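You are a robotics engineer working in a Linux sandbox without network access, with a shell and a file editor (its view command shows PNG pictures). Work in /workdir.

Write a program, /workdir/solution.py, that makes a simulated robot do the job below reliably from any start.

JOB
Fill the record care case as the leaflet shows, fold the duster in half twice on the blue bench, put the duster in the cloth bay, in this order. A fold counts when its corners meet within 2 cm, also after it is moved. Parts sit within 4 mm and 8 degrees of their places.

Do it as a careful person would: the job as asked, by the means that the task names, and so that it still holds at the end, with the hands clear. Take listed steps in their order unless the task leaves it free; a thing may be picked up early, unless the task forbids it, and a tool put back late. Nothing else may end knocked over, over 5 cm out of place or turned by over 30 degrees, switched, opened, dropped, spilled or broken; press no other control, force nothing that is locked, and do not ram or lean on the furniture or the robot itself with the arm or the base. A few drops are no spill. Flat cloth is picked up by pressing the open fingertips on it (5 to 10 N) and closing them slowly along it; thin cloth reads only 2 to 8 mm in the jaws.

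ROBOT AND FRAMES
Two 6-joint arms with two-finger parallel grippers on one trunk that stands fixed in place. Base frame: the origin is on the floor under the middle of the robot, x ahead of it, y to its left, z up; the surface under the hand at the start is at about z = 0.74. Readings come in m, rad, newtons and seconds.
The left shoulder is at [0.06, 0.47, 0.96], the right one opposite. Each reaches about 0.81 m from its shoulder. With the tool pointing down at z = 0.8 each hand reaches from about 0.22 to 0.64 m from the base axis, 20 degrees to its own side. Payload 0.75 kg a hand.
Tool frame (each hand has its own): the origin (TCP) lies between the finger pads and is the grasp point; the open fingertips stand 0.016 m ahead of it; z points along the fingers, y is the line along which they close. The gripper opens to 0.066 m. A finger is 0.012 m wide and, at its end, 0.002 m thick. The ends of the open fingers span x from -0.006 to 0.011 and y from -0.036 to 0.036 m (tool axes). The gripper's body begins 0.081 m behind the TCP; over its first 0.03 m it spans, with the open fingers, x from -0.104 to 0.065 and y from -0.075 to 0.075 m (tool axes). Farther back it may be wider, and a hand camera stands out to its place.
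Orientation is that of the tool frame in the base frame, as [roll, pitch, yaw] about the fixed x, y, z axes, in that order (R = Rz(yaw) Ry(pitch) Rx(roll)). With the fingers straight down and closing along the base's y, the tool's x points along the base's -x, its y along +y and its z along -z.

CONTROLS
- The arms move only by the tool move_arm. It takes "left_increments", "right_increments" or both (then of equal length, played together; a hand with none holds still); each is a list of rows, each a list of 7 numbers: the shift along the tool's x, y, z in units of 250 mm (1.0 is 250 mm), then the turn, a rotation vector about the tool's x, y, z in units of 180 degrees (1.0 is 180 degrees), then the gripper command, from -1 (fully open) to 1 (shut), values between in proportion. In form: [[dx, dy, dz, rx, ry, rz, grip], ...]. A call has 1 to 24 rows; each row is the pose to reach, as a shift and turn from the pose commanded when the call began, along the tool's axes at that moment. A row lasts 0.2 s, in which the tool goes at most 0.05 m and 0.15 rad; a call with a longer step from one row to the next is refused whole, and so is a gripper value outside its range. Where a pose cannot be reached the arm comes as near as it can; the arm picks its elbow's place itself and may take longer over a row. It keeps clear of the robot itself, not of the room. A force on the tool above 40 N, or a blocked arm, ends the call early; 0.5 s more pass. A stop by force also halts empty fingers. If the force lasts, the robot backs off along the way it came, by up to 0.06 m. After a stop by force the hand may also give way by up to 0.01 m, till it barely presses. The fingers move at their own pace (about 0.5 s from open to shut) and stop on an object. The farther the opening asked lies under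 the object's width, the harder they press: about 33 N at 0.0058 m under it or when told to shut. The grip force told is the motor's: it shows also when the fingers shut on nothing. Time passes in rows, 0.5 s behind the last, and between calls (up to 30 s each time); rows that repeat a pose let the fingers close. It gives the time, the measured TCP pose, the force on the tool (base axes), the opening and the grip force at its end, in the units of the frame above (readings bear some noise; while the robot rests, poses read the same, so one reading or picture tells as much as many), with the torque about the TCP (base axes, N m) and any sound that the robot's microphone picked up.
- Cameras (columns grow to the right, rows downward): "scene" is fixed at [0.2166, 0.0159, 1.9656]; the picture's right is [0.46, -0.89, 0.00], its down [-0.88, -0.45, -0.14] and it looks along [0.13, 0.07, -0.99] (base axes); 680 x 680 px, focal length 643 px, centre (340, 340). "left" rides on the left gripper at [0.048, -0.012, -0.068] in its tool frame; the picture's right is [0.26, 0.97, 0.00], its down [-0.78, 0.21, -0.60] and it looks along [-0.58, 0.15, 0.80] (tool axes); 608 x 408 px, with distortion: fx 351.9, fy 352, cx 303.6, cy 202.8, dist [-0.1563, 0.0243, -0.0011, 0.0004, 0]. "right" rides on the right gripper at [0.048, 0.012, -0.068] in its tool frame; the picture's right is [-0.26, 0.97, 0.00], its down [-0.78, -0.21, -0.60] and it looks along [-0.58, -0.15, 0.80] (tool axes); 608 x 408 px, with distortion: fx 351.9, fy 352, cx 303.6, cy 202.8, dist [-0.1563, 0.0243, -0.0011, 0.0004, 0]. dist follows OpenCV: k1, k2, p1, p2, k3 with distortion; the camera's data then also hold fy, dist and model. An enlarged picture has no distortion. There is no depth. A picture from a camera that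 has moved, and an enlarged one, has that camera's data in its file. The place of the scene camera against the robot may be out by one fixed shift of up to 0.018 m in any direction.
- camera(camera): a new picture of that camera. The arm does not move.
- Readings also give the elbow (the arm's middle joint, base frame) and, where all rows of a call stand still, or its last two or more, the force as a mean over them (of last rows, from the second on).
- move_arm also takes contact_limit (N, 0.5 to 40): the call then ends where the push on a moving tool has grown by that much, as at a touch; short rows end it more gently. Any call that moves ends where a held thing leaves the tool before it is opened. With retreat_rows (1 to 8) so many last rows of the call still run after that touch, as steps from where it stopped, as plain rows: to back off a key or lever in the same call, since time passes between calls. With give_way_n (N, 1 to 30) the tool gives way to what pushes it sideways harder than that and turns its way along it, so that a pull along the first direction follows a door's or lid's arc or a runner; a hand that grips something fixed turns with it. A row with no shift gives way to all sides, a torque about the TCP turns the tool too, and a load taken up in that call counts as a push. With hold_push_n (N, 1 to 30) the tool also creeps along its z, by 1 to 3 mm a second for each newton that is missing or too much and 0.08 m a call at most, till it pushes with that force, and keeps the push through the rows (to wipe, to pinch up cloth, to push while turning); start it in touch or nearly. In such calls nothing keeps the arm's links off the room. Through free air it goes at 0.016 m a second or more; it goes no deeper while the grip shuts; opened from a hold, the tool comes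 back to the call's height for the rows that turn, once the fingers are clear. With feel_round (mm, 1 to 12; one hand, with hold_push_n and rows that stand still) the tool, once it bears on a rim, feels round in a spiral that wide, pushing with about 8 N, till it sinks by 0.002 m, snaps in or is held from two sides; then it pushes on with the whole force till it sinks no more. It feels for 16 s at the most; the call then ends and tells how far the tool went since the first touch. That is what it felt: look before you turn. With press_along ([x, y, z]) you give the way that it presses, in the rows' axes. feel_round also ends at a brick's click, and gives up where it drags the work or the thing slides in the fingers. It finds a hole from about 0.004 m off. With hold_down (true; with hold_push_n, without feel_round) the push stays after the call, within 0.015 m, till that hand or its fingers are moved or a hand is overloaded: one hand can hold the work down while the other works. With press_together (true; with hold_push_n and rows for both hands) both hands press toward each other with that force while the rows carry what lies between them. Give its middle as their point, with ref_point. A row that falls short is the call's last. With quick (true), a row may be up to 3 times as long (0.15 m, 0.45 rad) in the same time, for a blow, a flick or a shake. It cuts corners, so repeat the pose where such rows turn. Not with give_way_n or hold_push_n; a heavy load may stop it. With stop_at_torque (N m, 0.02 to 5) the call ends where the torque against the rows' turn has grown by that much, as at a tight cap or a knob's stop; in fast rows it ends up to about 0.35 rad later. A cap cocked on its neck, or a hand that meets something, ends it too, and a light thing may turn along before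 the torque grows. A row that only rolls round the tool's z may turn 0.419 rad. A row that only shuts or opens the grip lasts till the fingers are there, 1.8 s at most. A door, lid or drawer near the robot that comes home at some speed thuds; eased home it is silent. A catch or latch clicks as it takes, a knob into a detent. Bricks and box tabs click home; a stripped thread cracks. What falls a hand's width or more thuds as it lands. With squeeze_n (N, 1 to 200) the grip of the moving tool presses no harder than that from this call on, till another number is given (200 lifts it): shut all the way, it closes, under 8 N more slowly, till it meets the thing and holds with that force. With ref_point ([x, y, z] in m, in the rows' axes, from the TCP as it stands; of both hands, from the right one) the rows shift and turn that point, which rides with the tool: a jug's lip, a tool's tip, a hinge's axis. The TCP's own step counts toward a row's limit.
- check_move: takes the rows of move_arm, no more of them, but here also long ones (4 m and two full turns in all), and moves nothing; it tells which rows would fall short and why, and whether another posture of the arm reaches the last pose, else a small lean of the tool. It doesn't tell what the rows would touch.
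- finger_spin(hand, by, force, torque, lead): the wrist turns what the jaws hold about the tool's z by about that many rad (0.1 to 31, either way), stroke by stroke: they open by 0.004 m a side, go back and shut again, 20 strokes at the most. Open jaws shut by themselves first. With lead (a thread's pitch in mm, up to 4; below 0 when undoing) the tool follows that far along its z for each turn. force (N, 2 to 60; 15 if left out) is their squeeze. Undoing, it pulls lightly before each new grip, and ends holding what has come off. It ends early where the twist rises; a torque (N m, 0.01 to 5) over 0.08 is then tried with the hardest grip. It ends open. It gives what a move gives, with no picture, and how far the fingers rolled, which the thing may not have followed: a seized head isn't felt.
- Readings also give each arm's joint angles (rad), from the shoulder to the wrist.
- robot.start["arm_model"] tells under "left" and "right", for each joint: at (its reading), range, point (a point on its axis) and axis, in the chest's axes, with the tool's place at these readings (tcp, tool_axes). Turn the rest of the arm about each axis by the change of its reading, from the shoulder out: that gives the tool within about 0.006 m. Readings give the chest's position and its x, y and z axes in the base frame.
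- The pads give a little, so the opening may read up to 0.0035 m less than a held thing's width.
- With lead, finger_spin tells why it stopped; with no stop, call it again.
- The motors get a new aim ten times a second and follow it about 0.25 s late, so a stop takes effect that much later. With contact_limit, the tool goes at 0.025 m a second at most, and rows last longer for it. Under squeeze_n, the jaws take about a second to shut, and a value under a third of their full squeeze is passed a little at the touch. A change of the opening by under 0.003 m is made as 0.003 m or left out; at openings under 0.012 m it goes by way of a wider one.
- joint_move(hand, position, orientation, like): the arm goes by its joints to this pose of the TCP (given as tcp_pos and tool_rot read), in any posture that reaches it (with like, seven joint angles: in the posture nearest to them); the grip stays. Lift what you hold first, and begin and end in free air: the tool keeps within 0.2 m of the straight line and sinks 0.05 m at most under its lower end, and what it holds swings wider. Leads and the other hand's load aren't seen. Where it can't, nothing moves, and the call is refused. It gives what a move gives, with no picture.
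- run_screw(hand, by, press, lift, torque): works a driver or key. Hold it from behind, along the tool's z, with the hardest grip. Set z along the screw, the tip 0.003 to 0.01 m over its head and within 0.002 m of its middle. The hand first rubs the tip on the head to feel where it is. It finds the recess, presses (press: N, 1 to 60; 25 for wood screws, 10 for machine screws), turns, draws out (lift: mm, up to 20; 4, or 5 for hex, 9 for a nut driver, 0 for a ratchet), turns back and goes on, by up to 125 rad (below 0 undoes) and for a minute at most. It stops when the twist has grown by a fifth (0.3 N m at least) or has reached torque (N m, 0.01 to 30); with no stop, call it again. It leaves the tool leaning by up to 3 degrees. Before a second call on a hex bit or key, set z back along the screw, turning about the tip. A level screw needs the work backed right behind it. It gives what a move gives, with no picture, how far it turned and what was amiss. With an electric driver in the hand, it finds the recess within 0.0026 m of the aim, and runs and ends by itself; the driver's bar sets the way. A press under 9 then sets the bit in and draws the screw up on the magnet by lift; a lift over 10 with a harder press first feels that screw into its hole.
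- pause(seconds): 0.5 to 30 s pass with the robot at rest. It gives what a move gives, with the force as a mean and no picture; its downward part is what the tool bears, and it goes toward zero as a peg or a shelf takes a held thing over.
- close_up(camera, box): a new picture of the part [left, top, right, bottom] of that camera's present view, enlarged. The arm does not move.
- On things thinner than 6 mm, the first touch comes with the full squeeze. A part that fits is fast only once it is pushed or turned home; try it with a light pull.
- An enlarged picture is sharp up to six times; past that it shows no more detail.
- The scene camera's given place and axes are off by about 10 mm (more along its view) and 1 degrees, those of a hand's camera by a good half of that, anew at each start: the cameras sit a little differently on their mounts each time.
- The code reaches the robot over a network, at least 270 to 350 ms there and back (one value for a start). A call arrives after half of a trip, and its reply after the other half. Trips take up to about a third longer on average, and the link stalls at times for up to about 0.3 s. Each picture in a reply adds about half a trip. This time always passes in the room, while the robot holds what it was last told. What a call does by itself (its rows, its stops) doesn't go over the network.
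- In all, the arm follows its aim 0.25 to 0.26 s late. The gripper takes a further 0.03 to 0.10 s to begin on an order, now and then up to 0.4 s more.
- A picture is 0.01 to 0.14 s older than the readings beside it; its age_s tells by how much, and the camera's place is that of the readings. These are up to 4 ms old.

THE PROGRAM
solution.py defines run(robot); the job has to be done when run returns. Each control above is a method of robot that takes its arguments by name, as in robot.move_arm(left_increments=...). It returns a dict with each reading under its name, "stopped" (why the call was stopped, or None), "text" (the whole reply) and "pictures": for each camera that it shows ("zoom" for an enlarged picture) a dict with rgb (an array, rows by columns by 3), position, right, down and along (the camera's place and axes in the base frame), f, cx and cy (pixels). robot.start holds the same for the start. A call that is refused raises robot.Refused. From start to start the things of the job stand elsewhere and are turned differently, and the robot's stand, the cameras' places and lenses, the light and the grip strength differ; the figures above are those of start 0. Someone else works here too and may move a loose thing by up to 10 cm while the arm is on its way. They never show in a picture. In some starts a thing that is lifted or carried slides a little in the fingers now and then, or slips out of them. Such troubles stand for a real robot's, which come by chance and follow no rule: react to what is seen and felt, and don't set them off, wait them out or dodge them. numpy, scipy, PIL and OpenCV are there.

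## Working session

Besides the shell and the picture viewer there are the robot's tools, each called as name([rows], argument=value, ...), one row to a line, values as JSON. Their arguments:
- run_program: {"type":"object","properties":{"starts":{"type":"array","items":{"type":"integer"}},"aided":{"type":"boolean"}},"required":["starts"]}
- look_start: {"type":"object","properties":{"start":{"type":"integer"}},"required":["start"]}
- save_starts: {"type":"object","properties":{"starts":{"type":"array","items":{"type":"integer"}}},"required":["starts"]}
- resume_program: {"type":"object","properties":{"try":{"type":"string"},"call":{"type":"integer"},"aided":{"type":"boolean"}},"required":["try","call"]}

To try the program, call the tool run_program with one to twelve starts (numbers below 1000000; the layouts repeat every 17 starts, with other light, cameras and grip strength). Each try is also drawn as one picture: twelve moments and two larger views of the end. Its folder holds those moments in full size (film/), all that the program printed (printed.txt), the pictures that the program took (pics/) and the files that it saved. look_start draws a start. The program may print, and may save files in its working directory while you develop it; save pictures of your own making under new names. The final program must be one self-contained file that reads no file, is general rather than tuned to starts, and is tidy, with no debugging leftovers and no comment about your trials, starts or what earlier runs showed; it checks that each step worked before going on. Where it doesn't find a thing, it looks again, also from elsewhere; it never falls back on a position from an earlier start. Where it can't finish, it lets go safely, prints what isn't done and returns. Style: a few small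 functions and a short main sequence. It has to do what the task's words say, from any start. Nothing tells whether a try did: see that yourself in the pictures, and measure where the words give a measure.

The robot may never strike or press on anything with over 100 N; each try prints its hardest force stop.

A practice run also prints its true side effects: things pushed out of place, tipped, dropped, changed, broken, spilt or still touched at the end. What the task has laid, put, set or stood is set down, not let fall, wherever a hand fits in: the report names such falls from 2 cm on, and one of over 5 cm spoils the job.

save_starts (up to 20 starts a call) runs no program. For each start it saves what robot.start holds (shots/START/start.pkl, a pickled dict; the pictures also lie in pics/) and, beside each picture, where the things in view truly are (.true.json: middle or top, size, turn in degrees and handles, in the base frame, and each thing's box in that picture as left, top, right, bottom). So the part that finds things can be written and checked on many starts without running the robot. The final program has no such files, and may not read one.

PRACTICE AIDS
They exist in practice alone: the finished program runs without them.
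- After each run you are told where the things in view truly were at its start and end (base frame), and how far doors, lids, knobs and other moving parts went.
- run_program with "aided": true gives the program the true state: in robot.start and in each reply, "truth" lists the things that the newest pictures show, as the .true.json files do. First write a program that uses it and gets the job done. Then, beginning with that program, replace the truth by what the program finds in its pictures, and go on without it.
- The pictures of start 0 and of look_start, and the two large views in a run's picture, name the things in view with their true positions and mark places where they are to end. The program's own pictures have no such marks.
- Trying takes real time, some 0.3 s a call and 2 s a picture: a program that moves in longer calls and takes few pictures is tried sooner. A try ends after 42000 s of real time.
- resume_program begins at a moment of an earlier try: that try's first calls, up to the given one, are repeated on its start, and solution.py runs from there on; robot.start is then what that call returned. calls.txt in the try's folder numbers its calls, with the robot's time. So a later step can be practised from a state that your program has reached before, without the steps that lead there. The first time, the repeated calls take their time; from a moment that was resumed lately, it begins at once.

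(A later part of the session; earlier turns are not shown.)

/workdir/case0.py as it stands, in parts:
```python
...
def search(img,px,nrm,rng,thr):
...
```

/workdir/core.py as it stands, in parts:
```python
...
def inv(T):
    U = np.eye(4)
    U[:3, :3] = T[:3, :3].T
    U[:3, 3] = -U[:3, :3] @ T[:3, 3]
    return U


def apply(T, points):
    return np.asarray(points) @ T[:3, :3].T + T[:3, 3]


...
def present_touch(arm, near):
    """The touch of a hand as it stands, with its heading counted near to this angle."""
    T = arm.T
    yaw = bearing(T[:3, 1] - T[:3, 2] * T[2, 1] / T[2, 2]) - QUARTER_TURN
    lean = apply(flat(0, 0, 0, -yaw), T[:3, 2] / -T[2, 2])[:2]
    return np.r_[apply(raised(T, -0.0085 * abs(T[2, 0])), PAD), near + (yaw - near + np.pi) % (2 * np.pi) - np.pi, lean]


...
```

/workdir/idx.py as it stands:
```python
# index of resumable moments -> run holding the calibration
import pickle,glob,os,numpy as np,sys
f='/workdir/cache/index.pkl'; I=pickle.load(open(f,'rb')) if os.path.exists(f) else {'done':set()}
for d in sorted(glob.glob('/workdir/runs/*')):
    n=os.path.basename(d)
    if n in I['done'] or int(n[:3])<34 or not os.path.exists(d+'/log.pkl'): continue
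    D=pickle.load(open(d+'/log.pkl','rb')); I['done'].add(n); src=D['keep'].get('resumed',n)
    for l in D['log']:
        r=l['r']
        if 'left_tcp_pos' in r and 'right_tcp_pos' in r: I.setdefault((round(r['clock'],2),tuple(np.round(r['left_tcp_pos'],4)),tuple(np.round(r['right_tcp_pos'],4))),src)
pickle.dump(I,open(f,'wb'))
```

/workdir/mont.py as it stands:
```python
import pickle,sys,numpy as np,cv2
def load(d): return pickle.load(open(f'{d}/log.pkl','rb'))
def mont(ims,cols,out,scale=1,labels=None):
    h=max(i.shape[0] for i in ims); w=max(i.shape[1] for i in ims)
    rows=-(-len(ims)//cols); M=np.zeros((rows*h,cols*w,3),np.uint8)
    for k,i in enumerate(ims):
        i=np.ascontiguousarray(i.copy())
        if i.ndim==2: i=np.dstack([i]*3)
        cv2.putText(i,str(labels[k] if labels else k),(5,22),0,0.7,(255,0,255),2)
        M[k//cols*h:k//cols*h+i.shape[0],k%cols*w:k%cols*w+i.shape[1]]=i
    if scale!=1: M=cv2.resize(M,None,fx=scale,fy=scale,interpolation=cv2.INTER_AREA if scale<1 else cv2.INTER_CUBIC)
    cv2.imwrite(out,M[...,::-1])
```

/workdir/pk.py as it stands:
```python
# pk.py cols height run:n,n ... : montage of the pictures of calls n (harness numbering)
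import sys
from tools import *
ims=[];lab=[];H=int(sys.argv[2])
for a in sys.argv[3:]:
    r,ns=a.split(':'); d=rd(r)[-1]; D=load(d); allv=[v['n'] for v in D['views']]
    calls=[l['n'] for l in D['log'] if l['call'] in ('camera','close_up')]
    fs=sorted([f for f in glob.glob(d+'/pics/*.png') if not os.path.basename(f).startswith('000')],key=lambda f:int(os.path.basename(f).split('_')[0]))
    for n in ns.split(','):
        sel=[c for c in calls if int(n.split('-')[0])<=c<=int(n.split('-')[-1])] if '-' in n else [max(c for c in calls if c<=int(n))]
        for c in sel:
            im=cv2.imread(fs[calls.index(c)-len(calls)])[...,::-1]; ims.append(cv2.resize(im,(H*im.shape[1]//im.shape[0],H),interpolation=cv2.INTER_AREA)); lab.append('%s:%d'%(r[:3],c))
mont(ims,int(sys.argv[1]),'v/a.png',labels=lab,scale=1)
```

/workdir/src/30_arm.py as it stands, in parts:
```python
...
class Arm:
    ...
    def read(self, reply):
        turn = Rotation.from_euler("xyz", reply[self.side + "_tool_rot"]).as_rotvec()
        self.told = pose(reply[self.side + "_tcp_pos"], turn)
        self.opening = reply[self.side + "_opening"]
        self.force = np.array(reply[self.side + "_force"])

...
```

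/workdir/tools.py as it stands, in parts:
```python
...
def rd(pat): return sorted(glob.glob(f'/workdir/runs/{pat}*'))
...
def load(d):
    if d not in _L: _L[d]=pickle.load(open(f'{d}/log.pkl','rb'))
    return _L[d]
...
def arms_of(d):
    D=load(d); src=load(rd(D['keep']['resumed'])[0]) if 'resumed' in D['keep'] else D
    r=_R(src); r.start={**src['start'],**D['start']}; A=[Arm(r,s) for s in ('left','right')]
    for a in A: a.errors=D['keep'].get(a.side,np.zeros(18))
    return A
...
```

```bash
cd /workdir && for s in 78 79 80 81 82 83 84 85 86 87 88 92; do d=runs/136_start$s; echo "$s: $(ls $d | tr '\n' ' ') first $(stat -c %y $d/pics/$(ls $d/pics | head -1) | cut -c12-19) last $(stat -c %y $d/calls.txt | cut -c12-19) calls $(wc -l < $d/calls.txt)"; done; for s in 79 80 84; do echo == $s; tail -3 runs/136_start$s/calls.txt | cut -c1-200; tail -5 runs/136_start$s/printed.txt | cut -c1-300; tail -3 runs/136_start$s/notes.txt | cut -c1-200; done
```

```text
78: calls.txt film film.png log.pkl notes.txt pics printed.txt solution.py  first 00:00:00 last 00:00:00 calls 446
79: calls.txt film film.png notes.txt pics printed.txt solution.py  first 00:00:00 last 00:00:00 calls 381
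80: calls.txt film film.png notes.txt pics printed.txt solution.py  first 00:00:00 last 00:00:00 calls 238
81: calls.txt film film.png log.pkl notes.txt pics printed.txt solution.py  first 00:00:00 last 00:00:00 calls 419
82: calls.txt film film.png log.pkl notes.txt pics printed.txt solution.py  first 00:00:00 last 00:00:00 calls 459
83: calls.txt film film.png log.pkl notes.txt pics printed.txt solution.py  first 00:00:00 last 00:00:00 calls 570
84: calls.txt film film.png notes.txt pics printed.txt solution.py  first 00:00:00 last 00:00:00 calls 335
85: calls.txt film film.png log.pkl notes.txt pics printed.txt solution.py  first 00:00:00 last 00:00:00 calls 423
86: calls.txt film film.png log.pkl notes.txt pics printed.txt solution.py  first 00:00:00 last 00:00:00 calls 460
87: calls.txt film film.png log.pkl notes.txt pics printed.txt solution.py  first 00:00:00 last 00:00:00 calls 250
88: calls.txt film film.png log.pkl notes.txt pics printed.txt solution.py  first 00:00:00 last 00:00:00 calls 448
92: calls.txt film film.png log.pkl notes.txt pics printed.txt solution.py  first 00:00:00 last 00:00:00 calls 238
== 79
379 1070.1 s joint_move
380 1070.6 s close_up
381 1072.2 s camera
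[362 1012] pinched [('r', 1.9), ('l', 3.4)]
[366 1018] LIFTED [37,225,161] [33,355,163] [[44,361,28],[21,366,32],[24,364,26],[41,364,27]]
[380 1070] TRUE released [[-126,383,1],[-127,386,3],[-128,387,2],[-128,381,1]] d [4 5 3 2 5 6] top 0.754
== 80
236 576.1 s camera
237 578.9 s move_arm
238 581.6 s move_arm
[236 576]  case [0. 0. 0.] tilt 0.0 share 0.99
[237 579]   lower [-0.5 -0.5 -1.1] z 83.5 F [ 0.5  2.4 -3.8]
[238 582]   lower [ 0.3 -1.1  0.4] z 85.0 F [ 2.1  0.6 -0.2]
== 84
333 880.7 s close_up
334 881.9 s close_up
335 886.0 s move_arm
[324 845] REPLY move_arm stopped in row 1 (left hand): the held thing left the tool; the commanded pose is now the measured one
[328 854] REPLY move_arm stopped in row 1 (left hand): the held thing left the tool; the commanded pose is now the measured one
[332 880] pinched [('r', 1.8), ('l', 1.8)]
```

```bash
cd /workdir && cat dev.py | head -120; cat build.sh; cat tools.py
```

```text
# ======== development harness (not part of the final program)
import pickle, time, traceback, sys
LOG=[]; NOTE=open('notes.txt','w')
np.set_printoptions(precision=4,suppress=True,linewidth=200)
CLOCK=[0.0,0]
def note(*a): print('[%d %.0f]'%(CLOCK[1],CLOCK[0]),*a,file=NOTE,flush=True)
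class Spy:
    def __init__(s,robot): s._r=robot; s.start=robot.start; s.Refused=robot.Refused; s.truth=robot.start.get('truth')
    def __getattr__(s,name):
        f=getattr(s._r,name)
        def call(**kw):
            r=f(**kw); CLOCK[1]+=1; CLOCK[0]=r.get('clock',CLOCK[0]); s.last=r
            if r.get('truth'): s.truth=list({t['name']:t for t in (s.truth or [])+r['truth']}.values())
            LOG.append(dict(n=CLOCK[1],call=name,kw=kw,r={k:v for k,v in r.items() if k!='pictures'}))
            extra=[l for l in r['text'].split('\n') if not l.startswith(('clock','left_','right_','chest','taken')) and 'joints allow' not in l and 'times; it' not in l and 'stops so far' not in l]
            if r['stopped'] or extra: note('REPLY',name,*([r['stopped']] if r['stopped'] else extra))
            return r
        return call
VIEWS=[]
_vi=View.__init__
def _vinit(s,pic): _vi(s,pic); s.n=CLOCK[1]; VIEWS.append(s); s.meta={k:v for k,v in pic.items() if k!='rgb'}
View.__init__=_vinit
KEEP={}
def thing(robot,name): return [t for t in robot.truth if t['name']==name][0]
def harness(main):
    def run(robot):
        t0=time.process_time(); spy=Spy(robot)
        try: main(spy)
        except Exception: note(traceback.format_exc()); print(traceback.format_exc().splitlines()[-1][:150])
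        finally:
            note('cpu',time.process_time()-t0)
            pickle.dump(dict(log=LOG,keep=KEEP,start={k:v for k,v in robot.start.items() if k!='pictures'},views=[dict(n=v.n,T=v.T,bench=v.bench,meta=v.meta,hidden=np.packbits(v.hidden)) for v in VIEWS]),open('log.pkl','wb'))
    return run
import os, hashlib
def setup(robot,sides=('left','right')):
    """park, find the case, calibrate (cached between dev runs)"""
    arms={s:Arm(robot,s) for s in ('left','right')}
    for a in arms.values(): a.jump(a.parking())
    S=Scene(robot); KEEP['case']=S.case; note('case',S.case[:3,3],heading(S.case))
    for s in sides:
        a=arms[s]; calibrate(a,S.case); KEEP[s+'_bench']=a.bench
        note(s,np.degrees(a.errors[:6]),a.errors[6:9]*1000,np.degrees(a.errors[9:12]),a.errors[12:15]*1000,np.degrees(a.errors[15:])); KEEP[s]=a.errors
    return S,arms['left'],arms['right']
def room(robot,S):
    """true base frame -> room frame"""
    c=thing(robot,'cloth bay'); return S.case@inv(flat(*c['top'][:2],BENCH,np.radians(c['yaw']+90))@pose((0,-0.084,0)))
def resumed(robot,pat):
    """arms and scene of an earlier try"""
    import glob
    D=pickle.load(open(sorted(glob.glob('/workdir/runs/%s*'%pat))[0]+'/log.pkl','rb')); now=robot.start
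    robot.start={**D['start'],**now}; arms=[Arm(robot,s) for s in ('left','right')]
    for a in arms: a.bench=KEEP[a.side+'_bench']=D['keep'].get(a.side+'_bench'); a.errors=KEEP[a.side]=D['keep'].get(a.side,np.zeros(18)); a.grip=0 if now[a.side+'_gripper_force']>5 else min(a.opening,OPEN)
    S=Scene.__new__(Scene); S.robot=robot; S.places={}; S.case=KEEP['case']=D['keep']['case']; v=D['views'][0]
    S.whole=View(dict(v['meta'],rgb=np.zeros((680,680,3),np.uint8))); VIEWS.pop(); S.whole.T=v['T']; KEEP['resumed']=pat; S.edge=S.case[0,3]-0.148
    for a in arms:
        last=[l for l in D['log'] if l['r'].get('clock')==now['clock']]
        a.aim=a.shoulder@forward(a.lead(a.q,0))
    return S,*arms
#!/bin/bash
# build.sh [experiment.py] : src -> solution.py (with the harness if an experiment is named)
cd /workdir; python3 idx.py; cat src/*.py > core.py
if [ -n "$1" ]; then cat core.py dev.py "$@" > solution.py; else cp core.py solution.py; fi
python3 -m py_compile solution.py
import pickle,glob,json,cv2,numpy as np,os
from mont import mont
from core import *
np.set_printoptions(precision=4,suppress=True,linewidth=200)
def rd(pat): return sorted(glob.glob(f'/workdir/runs/{pat}*'))
_L={}
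def load(d):
    if d not in _L: _L[d]=pickle.load(open(f'{d}/log.pkl','rb'))
    return _L[d]
_M={}
def view(d,n):
    D=load(d); v=[v for v in D['views'] if v['n']==n][0]
    if d not in _M:
        fs=[f for f in sorted(glob.glob(f'{d}/pics/*.json')) if not f.endswith('true.json') and not os.path.basename(f).startswith('000')]
        fs.sort(key=lambda f:int(os.path.basename(f).split('_')[0])); _M[d]=[(f,json.load(open(f))) for f in fs]
    ns=[l['n'] for l in D['log'] if l['call'] in ('camera','close_up')]; f=_M[d][ns.index(n)-len(ns)][0]
    V=View(dict(v['meta'],rgb=cv2.imread(f[:-5]+'.png')[...,::-1].copy())); V.T=v['T']; V.n=n; V.file=f; V.bench=v.get('bench',V.bench)
    V.hidden=np.unpackbits(v['hidden'])[:V.hidden.size].reshape(V.hidden.shape); return V
def dots(im,px,col=(0,255,0),r=10):
    for p in px: cv2.circle(im,tuple(np.clip(np.round(p*16),-1e5,1e5).astype(int).tolist()),r,col,-1,cv2.LINE_AA,4)
    return im
def overlay(v,edges,T,im=None,col=(0,255,0),r=10):
    im=np.ascontiguousarray(v.rgb.copy()) if im is None else im
    cs,_=cv2.findContours(v.hidden,0,1); cv2.drawContours(im,cs,-1,(255,0,0),1)
    return dots(im,edge_pixels(v,edges,T)[1],col,r)
class _R:
    def __init__(s,D): s.start=D['start']
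def arms_of(d):
    D=load(d); src=load(rd(D['keep']['resumed'])[0]) if 'resumed' in D['keep'] else D
    r=_R(src); r.start={**src['start'],**D['start']}; A=[Arm(r,s) for s in ('left','right')]
    for a in A: a.errors=D['keep'].get(a.side,np.zeros(18))
    return A
def skeleton(a,q):
    """told-frame points with radii"""
    T=a.shoulder@forward(q); up=a.shoulder@pose(turn=(0,0,q[0]))@pose(turn=(0,q[1]+CRANK,0))@pose((0,0,UPPER)); wr=apply(T,(0,0,-HAND))
    link=np.vstack([np.linspace(up[:3,3],wr,12),np.linspace(wr,apply(T,(0,0,-0.11)),5)])
    box=np.vstack([grid(np.linspace(-0.105,-0.04,4),np.linspace(-0.04,0.04,4),(-0.085,-0.13)),grid(np.linspace(-0.03,0.034,3),np.linspace(-0.075,0.075,7),(-0.065,-0.1)),grid([0.067],(-0.025,0.025),(-0.066,-0.1))])
    return np.vstack([link,apply(T,box)]),np.r_[np.full(len(link),0.035),np.zeros(len(box))]
def apart(L,qL,R,qR):
    (a,ra),(b,rb)=skeleton(L,qL),skeleton(R,qR); return (np.linalg.norm(a[:,None]-b,axis=-1)-ra[:,None]-rb).min()

def scene_at(d,n):
    """the scene as surveyed from the last zoom up to call n"""
    D=load(d); S=Scene.__new__(Scene); S.case=D['keep']['case']; S.places={}; S.whole=view(d,D['views'][0]['n'])
    if 'places' in D['keep']:
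        k=max(k for k in D['keep']['places'] if k<=n); S.case,pl=D['keep']['places'][k]; S.places={p:pl[p.name] for p in PARTS if p.name in pl}; V=view(d,k)
    else:
        V=view(d,[v['n'] for v in D['views'] if v['n']<=n and v['meta']['f']>700][-1]); S.leaflet=None; S.find_leaflet(V); S.find_parts(V,PARTS)
    S.find_leaflet(V); S.find_bare(V); return S,V
```

```bash
cd /workdir && free -m; nproc; cat /sys/fs/cgroup/memory.max /sys/fs/cgroup/memory.peak /sys/fs/cgroup/memory.events 2>/dev/null; df -h /workdir /tmp | cat; du -sh runs; for s in 79 80 84 86; do ls runs/136_start$s/pics/*.png | wc -l; stat -c '%y' runs/136_start$s/notes.txt; done; cat runs/136_start79/printed.txt
```

```text
               total        used        free      shared  buff/cache   available
Mem:            3984         335        3468          13         413        3649
Swap:              0           0           0
2
Filesystem      Size  Used Avail Use% Mounted on
/dev/vda        252G  5.9G   76G   8% /
/dev/vda        252G  5.9G   76G   8% /
4.3G	runs
86
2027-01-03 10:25:35.945705699 +0000
59
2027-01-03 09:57:14.901633952 +0000
78
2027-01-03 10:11:41.301670496 +0000
101
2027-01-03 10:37:20.421735413 +0000
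```

```bash
cd /workdir && for s in 78 79 81 82 83 84 85 86 88; do echo "== $s"; sed -n '/PACKED/,$p' runs/136_start$s/notes.txt | grep -E "see |pressed|pinched|LIFTED|TRUE rel|RETRY|stopped" | grep -v "left the tool" | sed -E "s/np.float64//g; s/[()']//g; s/, / /g; s/^\[([0-9]+) [0-9]+\]/\1/; s/  +/ /g" | awk '/pinched/{p++} p>=1' | sed -n '3,11p' | cut -c1-150; done
```

```text
== 78
342 TRUE released [[180,374,2],[-118,370,1],[-119,369,1],[180,372,1]] d [298 299 2 1 298 299] top 0.751
349 see l [[-116,222],[182,225],[181,373],[-119,371]] spans [[299,300],[149,149]] off [[-1,1],[1,-1],[0,-2],[-1,-1]]
356 see r [[-116,229],[184,230],[181,375],[-119,373]] spans [[300,300],[144,145]] off [[-1,-1],[1,-3],[0,-4],[-1,-3]]
361 pressed [r [3,0,2] roll 0.003 lean 0.58 26.0 l [2,0,1] roll -0.003 lean -0.25 25.0]
374 pinched [r 2.2 l 3.0]
378 LIFTED [33,234,149] [29,358,155] [[35,396,46],[3,378,27],[23,381,22],[40,379,23]]
391 TRUE released [[-93,406,1],[-132,384,3],[-132,386,2],[-132,384,1]] d [45 44 45 2 2 2] top 0.76
398 see l [[-128,232],[24,242],[23,383],[-134,412]] spans [[152,159],[180,142]] off [[41,-6],[2,-28],[2,-26],[2,-28]]
406 see r [[-127,243],[27,244],[26,386],[-134,413]] spans [[154,163],[170,142]] off [[41,-7],[2,-29],[2,-27],[2,-29]]
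== 79
330 TRUE released [[180,369,2],[-118,367,2],[-119,366,1],[180,367,1]] d [298 299 2 2 298 299] top 0.75
337 see l [[-117,219],[182,220],[181,369],[-120,369]] spans [[299,301],[149,149]] off [[-1,0],[2,-2],[1,-3],[-1,-2]]
344 see r [[-117,225],[181,224],[181,369],[-119,371]] spans [[298,300],[146,144]] off [[-1,0],[1,-4],[0,-5],[-1,-2]]
350 pressed [r [2,-1,2] roll -0.0 lean 0.53 25.0 l [0,0,2] roll 0.002 lean -0.25 30.0]
362 pinched [r 1.9 l 3.4]
366 LIFTED [37,225,161] [33,355,163] [[44,361,28],[21,366,32],[24,364,26],[41,364,27]]
380 TRUE released [[-126,383,1],[-127,386,3],[-128,387,2],[-128,381,1]] d [4 5 3 2 5 6] top 0.754
== 81
314 TRUE released [[178,373,2],[-120,367,2],[-121,367,1],[177,372,1]] d [298 299 2 1 297 298] top 0.75
321 see l [[-118,220],[180,226],[179,374],[-121,369]] spans [[298,301],[149,148]] off [[-1,-1],[1,-2],[0,-2],[-2,-2]]
328 see r [[-118,226],[180,231],[179,375],[-122,372]] spans [[298,301],[146,144]] off [[-1,-2],[2,-5],[1,-5],[-2,-3]]
334 pressed [r [0,1,3] roll 0.002 lean 0.55 26.0 l [2,0,1] roll -0.003 lean -0.25 27.0]
348 pinched [r 1.8 l 2.6]
352 LIFTED [32,229,150] [28,360,157] [[30,395,48],[21,382,32],[28,381,25],[36,380,26]]
365 TRUE released [[-113,402,1],[-127,391,3],[-128,393,2],[-127,392,1]] d [18 18 17 2 2 2] top 0.755
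372 see l [[-126,242],[26,248],[26,394],[-129,402]] spans [[153,155],[160,146]] off [[16,0],[2,-11],[1,-9],[2,-10]]
380 see r [[-127,249],[28,249],[28,398],[-128,403]] spans [[155,156],[154,149]] off [[15,-1],[1,-12],[0,-10],[1,-11]]
== 82
352 TRUE released [[181,374,2],[-117,366,2],[-116,367,1],[182,372,1]] d [298 297 2 2 299 298] top 0.751
359 see l [[-115,220],[184,225],[181,374],[-118,369]] spans [[299,299],[149,148]] off [[0,0],[1,-3],[2,-2],[1,-2]]
366 see r [[-114,226],[184,230],[182,374],[-118,371]] spans [[298,299],[145,143]] off [[-1,0],[1,-5],[2,-4],[0,-2]]
372 pressed [r [2,-1,1] roll 0.009 lean 0.55 26.0 l [2,0,2] roll -0.005 lean -0.25 27.0]
383 REPLY move_arm stopped in row 1 right hand: the force on the tool passed its limit at 40 N the readings are from after the stop; the commanded pos
386 pinched [r 1.8 l 2.7]
390 LIFTED [33,232,152] [32,358,159] [[40,393,49],[23,383,36],[44,379,24],[48,377,25]]
404 TRUE released [[-85,417,1],[-129,391,2],[-133,391,1],[-131,387,1]] d [51 55 55 4 5 4] top 0.765
411 see l [[-129,240],[23,248],[26,387],[-136,430]] spans [[152,168],[190,139]] off [[51,-14],[6,-39],[2,-39],[4,-43]]
== 83
428 TRUE released [[178,372,2],[-120,368,2],[-120,368,1],[178,371,1]] d [298 298 1 1 298 298] top 0.749
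435 see l [[-118,220],[182,223],[181,372],[-120,370]] spans [[300,301],[150,149]] off [[-3,-1],[0,-2],[0,-2],[-3,-2]]
442 see r [[-118,224],[181,228],[179,372],[-121,372]] spans [[299,300],[148,144]] off [[-1,0],[1,-4],[1,-4],[-1,-1]]
448 pressed [r [0,0,1] roll -0.002 lean 0.51 28.0 l [1,-1,2] roll -0.004 lean -0.25 28.0]
461 pinched [r 2.0 l 3.4]
465 LIFTED [32,225,147] [29,356,160] [[29,390,42],[14,375,29],[23,378,24],[30,376,24]]
479 TRUE released [[-90,415,1],[-131,392,3],[-131,393,2],[-131,392,1]] d [47 47 47 1 2 1] top 0.758
486 see l [[-129,239],[24,246],[25,387],[-133,423]] spans [[154,161],[184,141]] off [[43,-8],[2,-31],[2,-30],[2,-31]]
512 see r [[-129,252],[25,247],[27,389],[-132,422]] spans [[155,163],[169,141]] off [[42,-6],[1,-30],[1,-29],[1,-30]]
== 84
== 85
354 TRUE released [[180,371,2],[-119,369,1],[-119,367,1],[180,369,1]] d [299 299 2 2 299 299] top 0.751
361 see l [[-118,222],[180,223],[182,372],[-121,371]] spans [[299,303],[150,149]] off [[-2,-1],[2,-2],[2,-4],[-2,-3]]
368 see r [[-118,229],[179,229],[181,373],[-121,374]] spans [[298,302],[145,144]] off [[-1,-2],[2,-5],[2,-7],[-1,-4]]
374 pressed [r [1,1,2] roll 0.0 lean 0.55 27.0 l [1,-1,1] roll -0.005 lean -0.26 25.0]
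387 pinched [r 2.1 l 1.8]
391 LIFTED [29,232,149] [28,357,152] [[36,367,17],[15,368,18],[-3,322,1],[62,325,1]]
405 TRUE released [[-129,382,1],[-129,376,2],[-169,311,-1],[-168,302,-1]] d [ 6 82 89 76 84 9] top 0.77
423 see l [[-112,216],[31,249],[20,392],[-222,375]] spans [[146,243],[194,143]] off [[93,6],[93,0],[53,-65],[54,-74]]
== 86
355 TRUE released [[178,372,2],[-120,368,2],[-119,368,1],[180,368,1]] d [298 297 5 1 300 299] top 0.752
362 see l [[-117,221],[183,223],[180,372],[-119,371]] spans [[300,299],[149,149]] off [[-2,0],[-1,-3],[0,-3],[0,-4]]
369 see r [[-119,227],[181,229],[179,373],[-120,372]] spans [[300,298],[144,143]] off [[-1,-1],[0,-4],[1,-4],[2,-5]]
375 pressed [r [2,0,3] roll -0.002 lean 0.59 26.0 l [0,1,2] roll 0.001 lean -0.25 31.0]
388 pinched [r 2.2 l 2.4]
392 LIFTED [25,233,157] [29,358,159] [[47,368,27],[23,373,30],[25,371,23],[46,367,24]]
405 TRUE released [[-128,379,1],[-132,378,3],[-133,380,2],[-132,377,1]] d [5 5 4 2 2 3] top 0.754
412 see l [[-133,231],[20,231],[22,382],[-133,380]] spans [[152,154],[149,151]] off [[5,-1],[1,-2],[0,0],[1,-3]]
420 see r [[-134,231],[21,233],[21,385],[-134,382]] spans [[154,155],[151,152]] off [[6,-3],[2,-4],[1,-2],[2,-5]]
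== 88
334 TRUE released [[179,376,2],[-119,368,2],[-120,368,1],[178,375,1]] d [298 299 2 1 297 298] top 0.75
341 see l [[-116,220],[183,228],[180,376],[-120,370]] spans [[299,300],[150,148]] off [[-1,0],[1,-2],[0,-2],[-2,-1]]
348 see r [[-117,226],[182,234],[180,378],[-121,372]] spans [[299,302],[146,144]] off [[-1,-2],[2,-4],[1,-4],[-2,-3]]
354 pressed [r [1,-1,1] roll 0.004 lean 0.56 23.0 l [1,-1,1] roll -0.002 lean -0.25 30.0]
370 RETRY cloth Retrythe duster is not in the jaws [0.0022 0.0]
382 TRUE released [[146,384,2],[-100,383,2],[-106,383,1],[161,372,1]] d [246 252 19 6 261 267] top 0.763
389 see l [[-111,233],[155,231],[161,381],[-106,380]] spans [[266,267],[147,150]] off [[-15,3],[6,3],[0,3],[0,-9]]
396 see r [[-112,231],[155,240],[161,384],[-107,381]] spans [[267,268],[150,144]] off [[-15,0],[7,2],[1,2],[0,-12]]
402 pressed [r [1,1,2] roll 0.006 lean 0.55 25.0 l [1,0,1] roll -0.001 lean -0.25 27.0]
```

```bash
cd /workdir && dmesg 2>/dev/null | grep -i -E "oom|killed" | tail -5; python3 pk.py 5 300 136_start78:373,374,378,391,398 136_start82:385,386,390,404,411 136_start86:387,388,392,405,412
```

```text
(no output)
```

View /workdir/v/a.png

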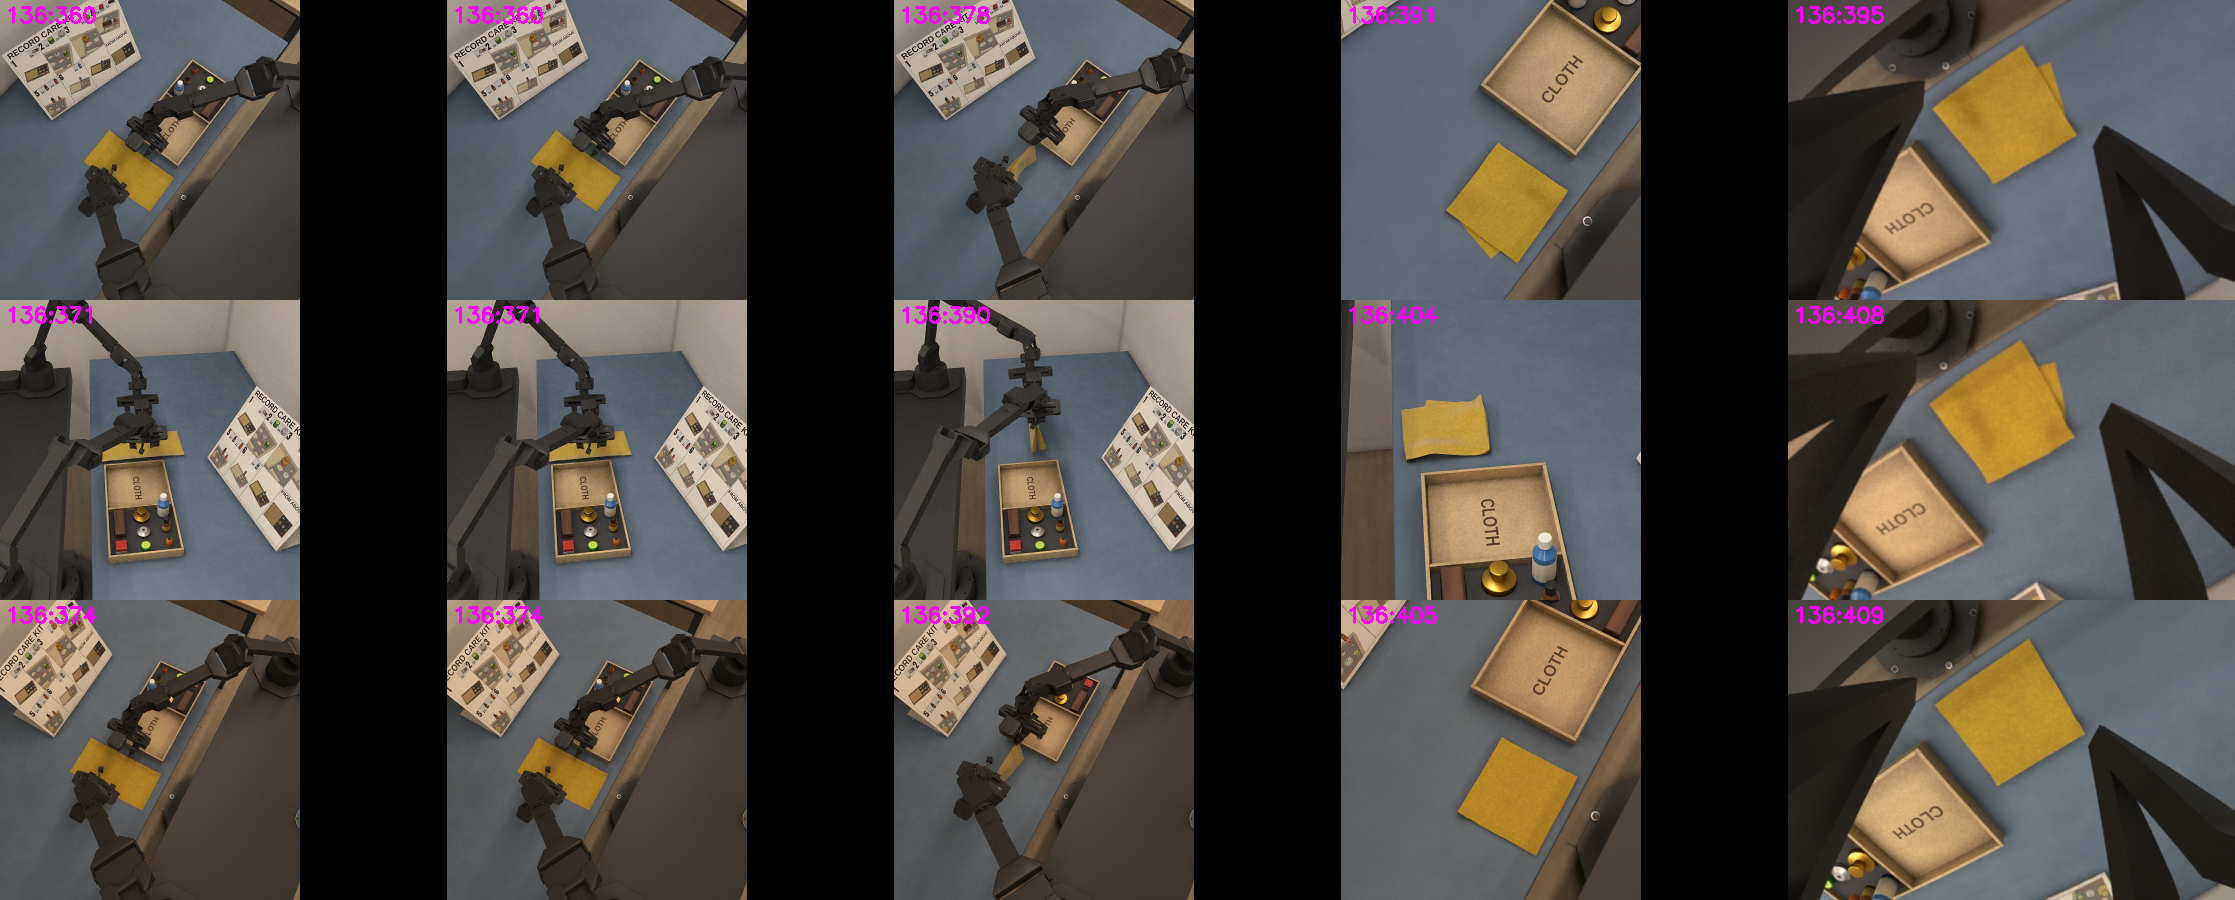

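```bash
cd /workdir && python3 pk.py 6 240 136_start78:375,376 136_start82:387,388 136_start83:462,463 136_start86:389,390 136_start81:349,350 136_start85:388,389; grep -n "close_up\|camera" runs/136_start78/calls.txt | sed -n '1,200p' | awk '$1+0>355 && $1+0<395' | head
```

```text
360:360 969.4 s camera
375:375 998.5 s close_up
376:376 999.2 s close_up
378:378 1003.8 s camera
391:391 1077.8 s close_up
392:392 1078.6 s camera
```

View /workdir/v/a.png

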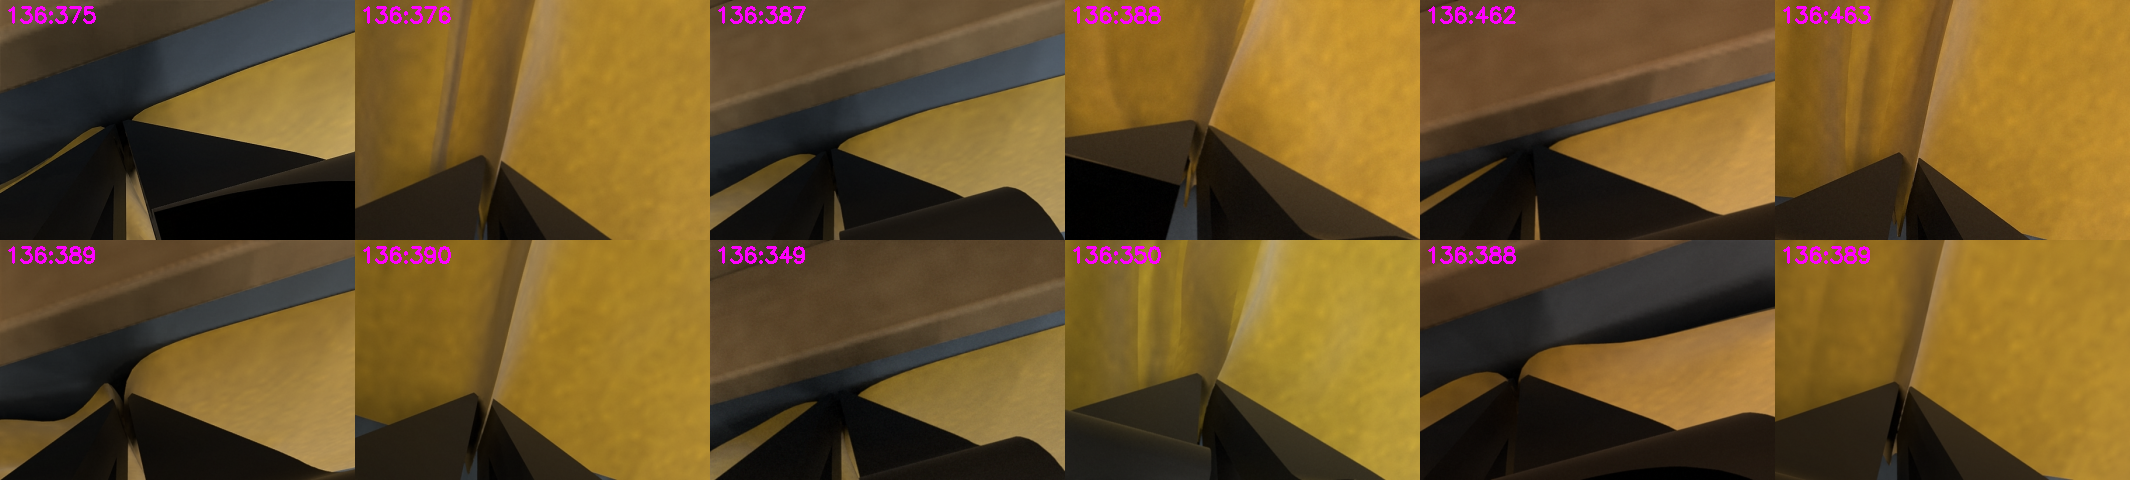

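```bash
cd /workdir && cat > t43.py <<'E'
from tools import *
import re,sys
for d in sum([rd(p) for p in sys.argv[1:]],[]):
    if not os.path.exists(d+'/log.pkl'): continue
    t=open(d+'/notes.txt').read(); pr=re.findall(r"\[(\d+) \d+\] pressed \[\('r'.*'l'",t)
    if len(pr)<(1 if 'resumed' in load(d)['keep'] else 2): continue
    n=int(pr[-1] if 'resumed' in load(d)['keep'] else pr[1]); D=load(d); L,R=arms_of(d); case=D['keep']['case']
    after=re.search(r"\[%d \d+\] pressed.*?\[(\d+) \d+\] pinched \[\('r', ([\d.]+)\), \('l', ([\d.]+).*?TRUE released (\S+) d \[(.*?)\] top (\S+)"%n,t,re.S)
    if not after: continue
    rows=[]
    for l in D['log']:
        if n<=l['n']<int(after[1]) and l['call']=='move_arm':
            R.read(l['r']); L.read(l['r']); rows.append([np.r_[apply(inv(case),present_touch(a,1.57)[:3])*1000,a.opening*1000,a.force] for a in (R,L)])
    rows=np.array(rows); ks=[k for k in D['keep']['corners'] if k<n]; c=apply(inv(case),D['keep']['corners'][max(ks)])*1000 if ks else np.full((4,3),np.nan)
    f=lambda v:' '.join('%d'%x for x in np.round(v))
    print(d[-11:],'max',max(map(int,after[5].split())),'R',after[2],'L',after[3],'inset R %.1f L %.1f'%(rows[0,0,1]-c[:,1].mean()+149.7,c[:,1].mean()-rows[0,1,1]),'Fz',f(rows[0,:,6]))
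    print('   Rdx',f(rows[1:,0,0]-rows[0,0,0]),'| Rdy',f(rows[2::3,0,1]-rows[0,0,1]),'| Ldx',f(rows[1:,1,0]-rows[0,1,0]),'| Ldy',f(rows[2::3,1,1]-rows[0,1,1]))
E
python3 t43.py 136 126 127
```

```text
136_start78 max 45 R 2.2 L 3.0 inset R 11.0 L 10.7 Fz 26 25
   Rdx -1 -2 -2 -2 -2 -2 -2 -3 -2 -3 -3 -3 | Rdy 1 2 2 3 | Ldx -1 0 -1 0 0 0 -1 -1 -1 -1 -1 -1 | Ldy 0 -1 -2 -2
136_start81 max 18 R 1.8 L 2.6 inset R 12.2 L 9.7 Fz 26 27
   Rdx -1 0 0 -1 -1 0 -1 0 1 2 3 3 3 | Rdy 0 0 0 -1 | Ldx 0 -1 -1 -1 -1 -1 -2 -1 -2 -1 -1 -1 -1 | Ldy -1 -1 -2 -2
136_start82 max 55 R 1.8 L 2.7 inset R 10.1 L 10.3 Fz 26 27
   Rdx -1 -2 -2 -4 -3 -3 -3 -3 -4 -4 -4 -3 -3 | Rdy 0 2 2 2 | Ldx 0 0 0 0 0 0 1 0 0 0 -1 -1 -1 | Ldy -1 -1 -2 -2
136_start83 max 47 R 2.0 L 3.4 inset R 9.1 L 11.2 Fz 28 28
   Rdx 1 1 1 1 1 3 2 2 4 5 5 5 | Rdy 0 -2 -1 -2 | Ldx 1 0 0 0 -1 -1 -1 0 0 0 0 0 | Ldy -1 -1 -1 -1
136_start85 max 89 R 2.1 L 1.8 inset R 13.5 L 10.4 Fz 27 25
   Rdx 0 0 -1 -1 0 0 0 -1 0 0 0 0 | Rdy 0 0 1 1 | Ldx 0 0 0 0 0 0 0 0 0 0 0 0 | Ldy 0 0 -1 -1
136_start86 max 5 R 2.2 L 2.4 inset R 12.4 L 9.1 Fz 26 31
   Rdx -1 -2 -1 -3 -3 -3 -3 -4 -4 -4 -4 -4 | Rdy 2 1 1 1 | Ldx 1 1 1 1 1 1 1 1 1 1 2 2 | Ldy -1 -1 -1 -2
136_start88 max 147 R 1.7 L 7.8 inset R 10.3 L 11.3 Fz 23 30
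   Rdx 0 0 0 0 1 2 2 1 1 1 1 0 1 1 1 -1 -1 -1 0 0 -1 -1 -1 1 -178 -179 -179 -180 -180 12 -150 -35 -178 92 -11 -11 -11 -11 -12 -12 -12 -12 -13 -14 -13 -11 -11 -10 -10 -10 | Rdy 0 1 2 3 2 1 2 1 -799 -799 -707 6 7 8 9 8 7 | Ldx 0 -1 0 0 0 0 0 0 0 -1 -1 1 1 1 1 -1 -1 -1 -1 -2 -1 -188 -188 -189 -190 -65 -102 -151 -188 -190 -190 -190 -190 -190 -190 -2 -2 -3 -3 -3 -3 -3 -4 -3 -4 -4 -4 -4 -4 -4 | Ldy -1 -1 -1 -2 -2 -1 1 490 8 489 488 488 8 8 7 6 6
126_start60 max 9 R 3.6 L 2.6 inset R 19.8 L 10.6 Fz 27 32
   Rdx 0 0 0 -1 0 0 0 0 0 0 0 -1 -1 -1 -1 | Rdy 0 1 1 1 1 | Ldx 0 1 1 1 1 2 2 3 3 3 3 2 2 2 2 | Ldy 0 0 0 0 -1
126_start61 max 18 R 1.7 L 3.1 inset R 18.4 L 9.1 Fz 25 29
   Rdx 0 -1 -1 -1 -1 0 0 0 1 0 0 0 0 | Rdy 0 0 1 1 | Ldx 0 1 1 0 1 2 2 1 1 1 1 1 1 | Ldy 0 -2 -2 -1
126_start62 max 4 R 1.7 L 4.0 inset R 18.0 L 8.9 Fz 22 28
   Rdx 0 -1 -1 -2 -1 -2 -2 -3 -3 -3 -3 | Rdy 0 0 1 1 | Ldx 0 0 0 -1 -1 -1 0 -1 0 -1 -1 | Ldy 0 0 -1 -1
126_start64 max 3 R 2.2 L 3.3 inset R 15.3 L 9.9 Fz 26 28
   Rdx -1 0 0 0 1 0 1 2 2 1 1 2 2 1 1 | Rdy 0 0 0 1 1 | Ldx 0 1 1 1 1 1 1 1 2 2 2 2 2 2 2 | Ldy -1 -1 -1 -1 -1
126_start65 max 5 R 2.4 L 3.7 inset R 12.1 L 10.6 Fz 24 28
   Rdx 0 0 0 0 0 0 0 1 0 -1 -1 0 -1 -1 -1 | Rdy 0 1 1 1 1 | Ldx 1 1 0 0 1 0 0 1 0 0 0 0 1 1 1 | Ldy -1 -1 -2 -2 -2
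127_start67 max 8 R 1.7 L 3.1 inset R 16.6 L 11.0 Fz 24 25
   Rdx 0 -1 -1 -1 -2 -2 -2 -2 -2 -2 -2 -2 | Rdy 0 1 0 1 | Ldx 0 0 1 0 0 1 0 0 1 1 1 1 | Ldy -1 -1 -1 -1
127_start70 max 7 R 1.6 L 3.0 inset R 17.4 L 9.9 Fz 23 22
   Rdx -1 -1 -2 -2 -2 -2 -2 -1 -1 -2 -1 -2 -2 | Rdy 0 0 1 1 | Ldx 0 0 0 0 -1 0 0 -2 0 0 0 0 0 | Ldy 0 0 -1 -1
127_start71 max 4 R 2.4 L 4.3 inset R 16.7 L 11.5 Fz 30 30
   Rdx 0 0 -1 -1 -1 -3 -2 -2 -2 -2 -2 -2 -1 -1 -1 | Rdy 0 1 0 1 1 | Ldx 0 1 1 1 2 2 2 2 2 2 2 2 2 2 2 | Ldy 0 0 -1 -2 -1
127_start74 max 3 R 2.2 L 3.1 inset R 15.4 L 9.7 Fz 28 34
   Rdx -1 -1 0 -1 0 0 0 0 0 -1 -1 -1 -1 0 -1 -1 | Rdy 1 1 1 1 2 | Ldx 0 1 1 1 2 2 2 2 2 1 2 2 2 2 2 2 | Ldy -1 -2 -2 -1 -1
127_start75 max 15 R 1.8 L 2.9 inset R 16.8 L 9.6 Fz 23 27
   Rdx -1 -1 0 -1 -1 -1 -1 0 0 0 0 0 | Rdy 0 1 2 2 | Ldx 0 0 0 0 0 0 0 0 0 0 -1 -1 | Ldy 0 -1 -1 -2
```

```bash
cd /workdir && for d in runs/126_* runs/127_*; do [ -f $d/notes.txt ] && grep -q PACKED $d/notes.txt && { echo -n "$(basename $d) "; sed -n '/PACKED/,$p' $d/notes.txt | grep -E "pinched|LIFTED|TRUE rel" | sed -E "s/np.float64//g; s/[()']//g; s/, / /g; s/^\[([0-9]+) [0-9]+\]/\1/; s/  +/ /g" | awk '/pinched/{p++} p==2' | sed -E 's/ d \[.*//' | tr '\n' ' '; echo; }; done; diff bak/src_126/60_cloth.py src/60_cloth.py | grep -E "^[<>].*(\(0\.0[34]|INSET|fold\(scene|edge_touch\(seen)" | cut -c1-200
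```

```text
126_start60 367 pinched [r 3.6 l 2.6] 371 LIFTED [30,229,154] [31,351,153] [[45,362,20],[22,362,25],[25,360,15],[41,362,18]] 383 TRUE released [[-126,380,1],[-127,373,3],[-132,374,2],[-127,378,1]] 
126_start61 316 pinched [r 1.7 l 3.1] 320 LIFTED [29,229,152] [29,351,155] [[40,350,21],[12,367,29],[22,373,22],[31,355,19]] 331 TRUE released [[-127,374,1],[-129,388,2],[-130,390,1],[-128,372,1]] 
126_start62 328 pinched [r 1.7 l 4.0] 332 LIFTED [19,232,166] [31,353,162] [[36,352,28],[21,356,31],[22,359,26],[35,355,27]] 343 TRUE released [[-131,372,1],[-133,373,4],[-133,375,2],[-132,372,1]] 
126_start63 
126_start64 359 pinched [r 2.2 l 3.3] 363 LIFTED [23,226,148] [27,352,155] [[43,367,23],[15,371,28],[24,371,22],[41,368,22]] 374 TRUE released [[-129,374,1],[-130,373,4],[-131,375,3],[-130,374,2]] 
126_start65 353 pinched [r 2.4 l 3.7] 357 LIFTED [30,225,157] [31,351,157] [[36,359,22],[21,363,25],[25,363,22],[34,362,21]] 369 TRUE released [[-127,383,1],[-130,384,3],[-130,386,2],[-129,381,1]] 
127_start66 
127_start67 315 pinched [r 1.7 l 3.1] 319 LIFTED [24,230,151] [26,354,156] [[29,359,22],[16,361,26],[23,360,20],[25,360,20]] 330 TRUE released [[-128,382,1],[-133,378,3],[-135,379,2],[-134,378,1]] 
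127_start68 
127_start69 
127_start70 393 pinched [r 1.6 l 3.0] 397 LIFTED [25,227,145] [27,348,152] [[35,362,20],[9,361,24],[13,362,19],[35,365,20]] 408 TRUE released [[-127,372,1],[-133,371,4],[-133,375,2],[-129,370,1]] 
127_start71 394 pinched [r 2.4 l 4.3] 398 LIFTED [24,228,149] [32,349,157] [[43,364,23],[21,368,28],[30,367,20],[38,367,22]] 410 TRUE released [[-124,376,1],[-126,377,4],[-126,378,2],[-126,375,1]] 
127_start72 
127_start73 
127_start74 361 pinched [r 2.2 l 3.1] 365 LIFTED [29,224,150] [32,349,157] [[51,364,24],[18,367,28],[25,366,22],[48,364,23]] 377 TRUE released [[-127,376,1],[-128,374,3],[-128,376,2],[-127,375,1]] 
127_start75 322 pinched [r 1.8 l 2.9] 326 LIFTED [40,408,149] [39,529,153] [[63,535,20],[25,544,24],[45,548,19],[59,532,18]] 337 TRUE released [[-113,551,1],[-116,561,2],[-117,563,1],[-115,548,1]] 
127_start76 
127_start77 
> INSET = 0.003
<     (0.03, 0.213, 0.147, 0.3, 0.4, 0.1), (0.032, 0.173, 0.125, 0.23, 0.3, 0.1), (0.035, 0.129, 0.095, 0.15, 0.2, 0.1),
<     (0.037, 0.092, 0.06, 0.08, 0.1, 0.1), (0.04, 0.063, 0.025, 0.03, 0.1, 0.1), (0.04, 0.043, 0.004, 0, 0.1, 0.1)]
>     (0.03, 0.216, 0.147, 0.3, 0.4, 0.1), (0.032, 0.178, 0.125, 0.23, 0.3, 0.1), (0.035, 0.135, 0.095, 0.15, 0.2, 0.1),
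>     (0.037, 0.098, 0.06, 0.09, 0.1, 0.1), (0.04, 0.069, 0.025, 0.05, 0.1, 0.1), (0.04, 0.049, 0.004, 0.02, 0.1, 0.1)]
<     (0.04, 0.222, 0.052, 0.75, 0.3, 0.3), (0.076, 0.16, 0.052, 0.44, 0.3, 0.3), (0.073, 0.095, 0.036, 0, 0.3, 0.2),
<     (0.035, 0.05, 0.02, -0.35, 0.3, 0.2), (-0.052, 0.028, 0.014, -0.62, 0.3, 0.2)]
>     (0.04, 0.222, 0.052, 0.68, 0.3, 0.3), (0.07, 0.165, 0.052, 0.3, 0.3, 0.3), (0.058, 0.115, 0.04, -0.08, 0.3, 0.2),
>         touches[right] = edge_touch(seen, 0, inset + more) + (0, 0, 0, 0, leans[0], 0)
>                 fold(scene, left, right, corners, SECOND_FOLD, (0.5, -0.25), INSET, 0.045, 26)
>                 fold(scene, left, right, corners, FIRST_FOLD, (0.45, 0), 0.012, 0.04, 14)
<                 fold(scene, left, right, corners, SECOND_FOLD, (0.5, -0.25), 0.007, 0.045, 25)
<                 fold(scene, left, right, corners, FIRST_FOLD, (0.45, 0), 0.012, 0.04, 14)
```

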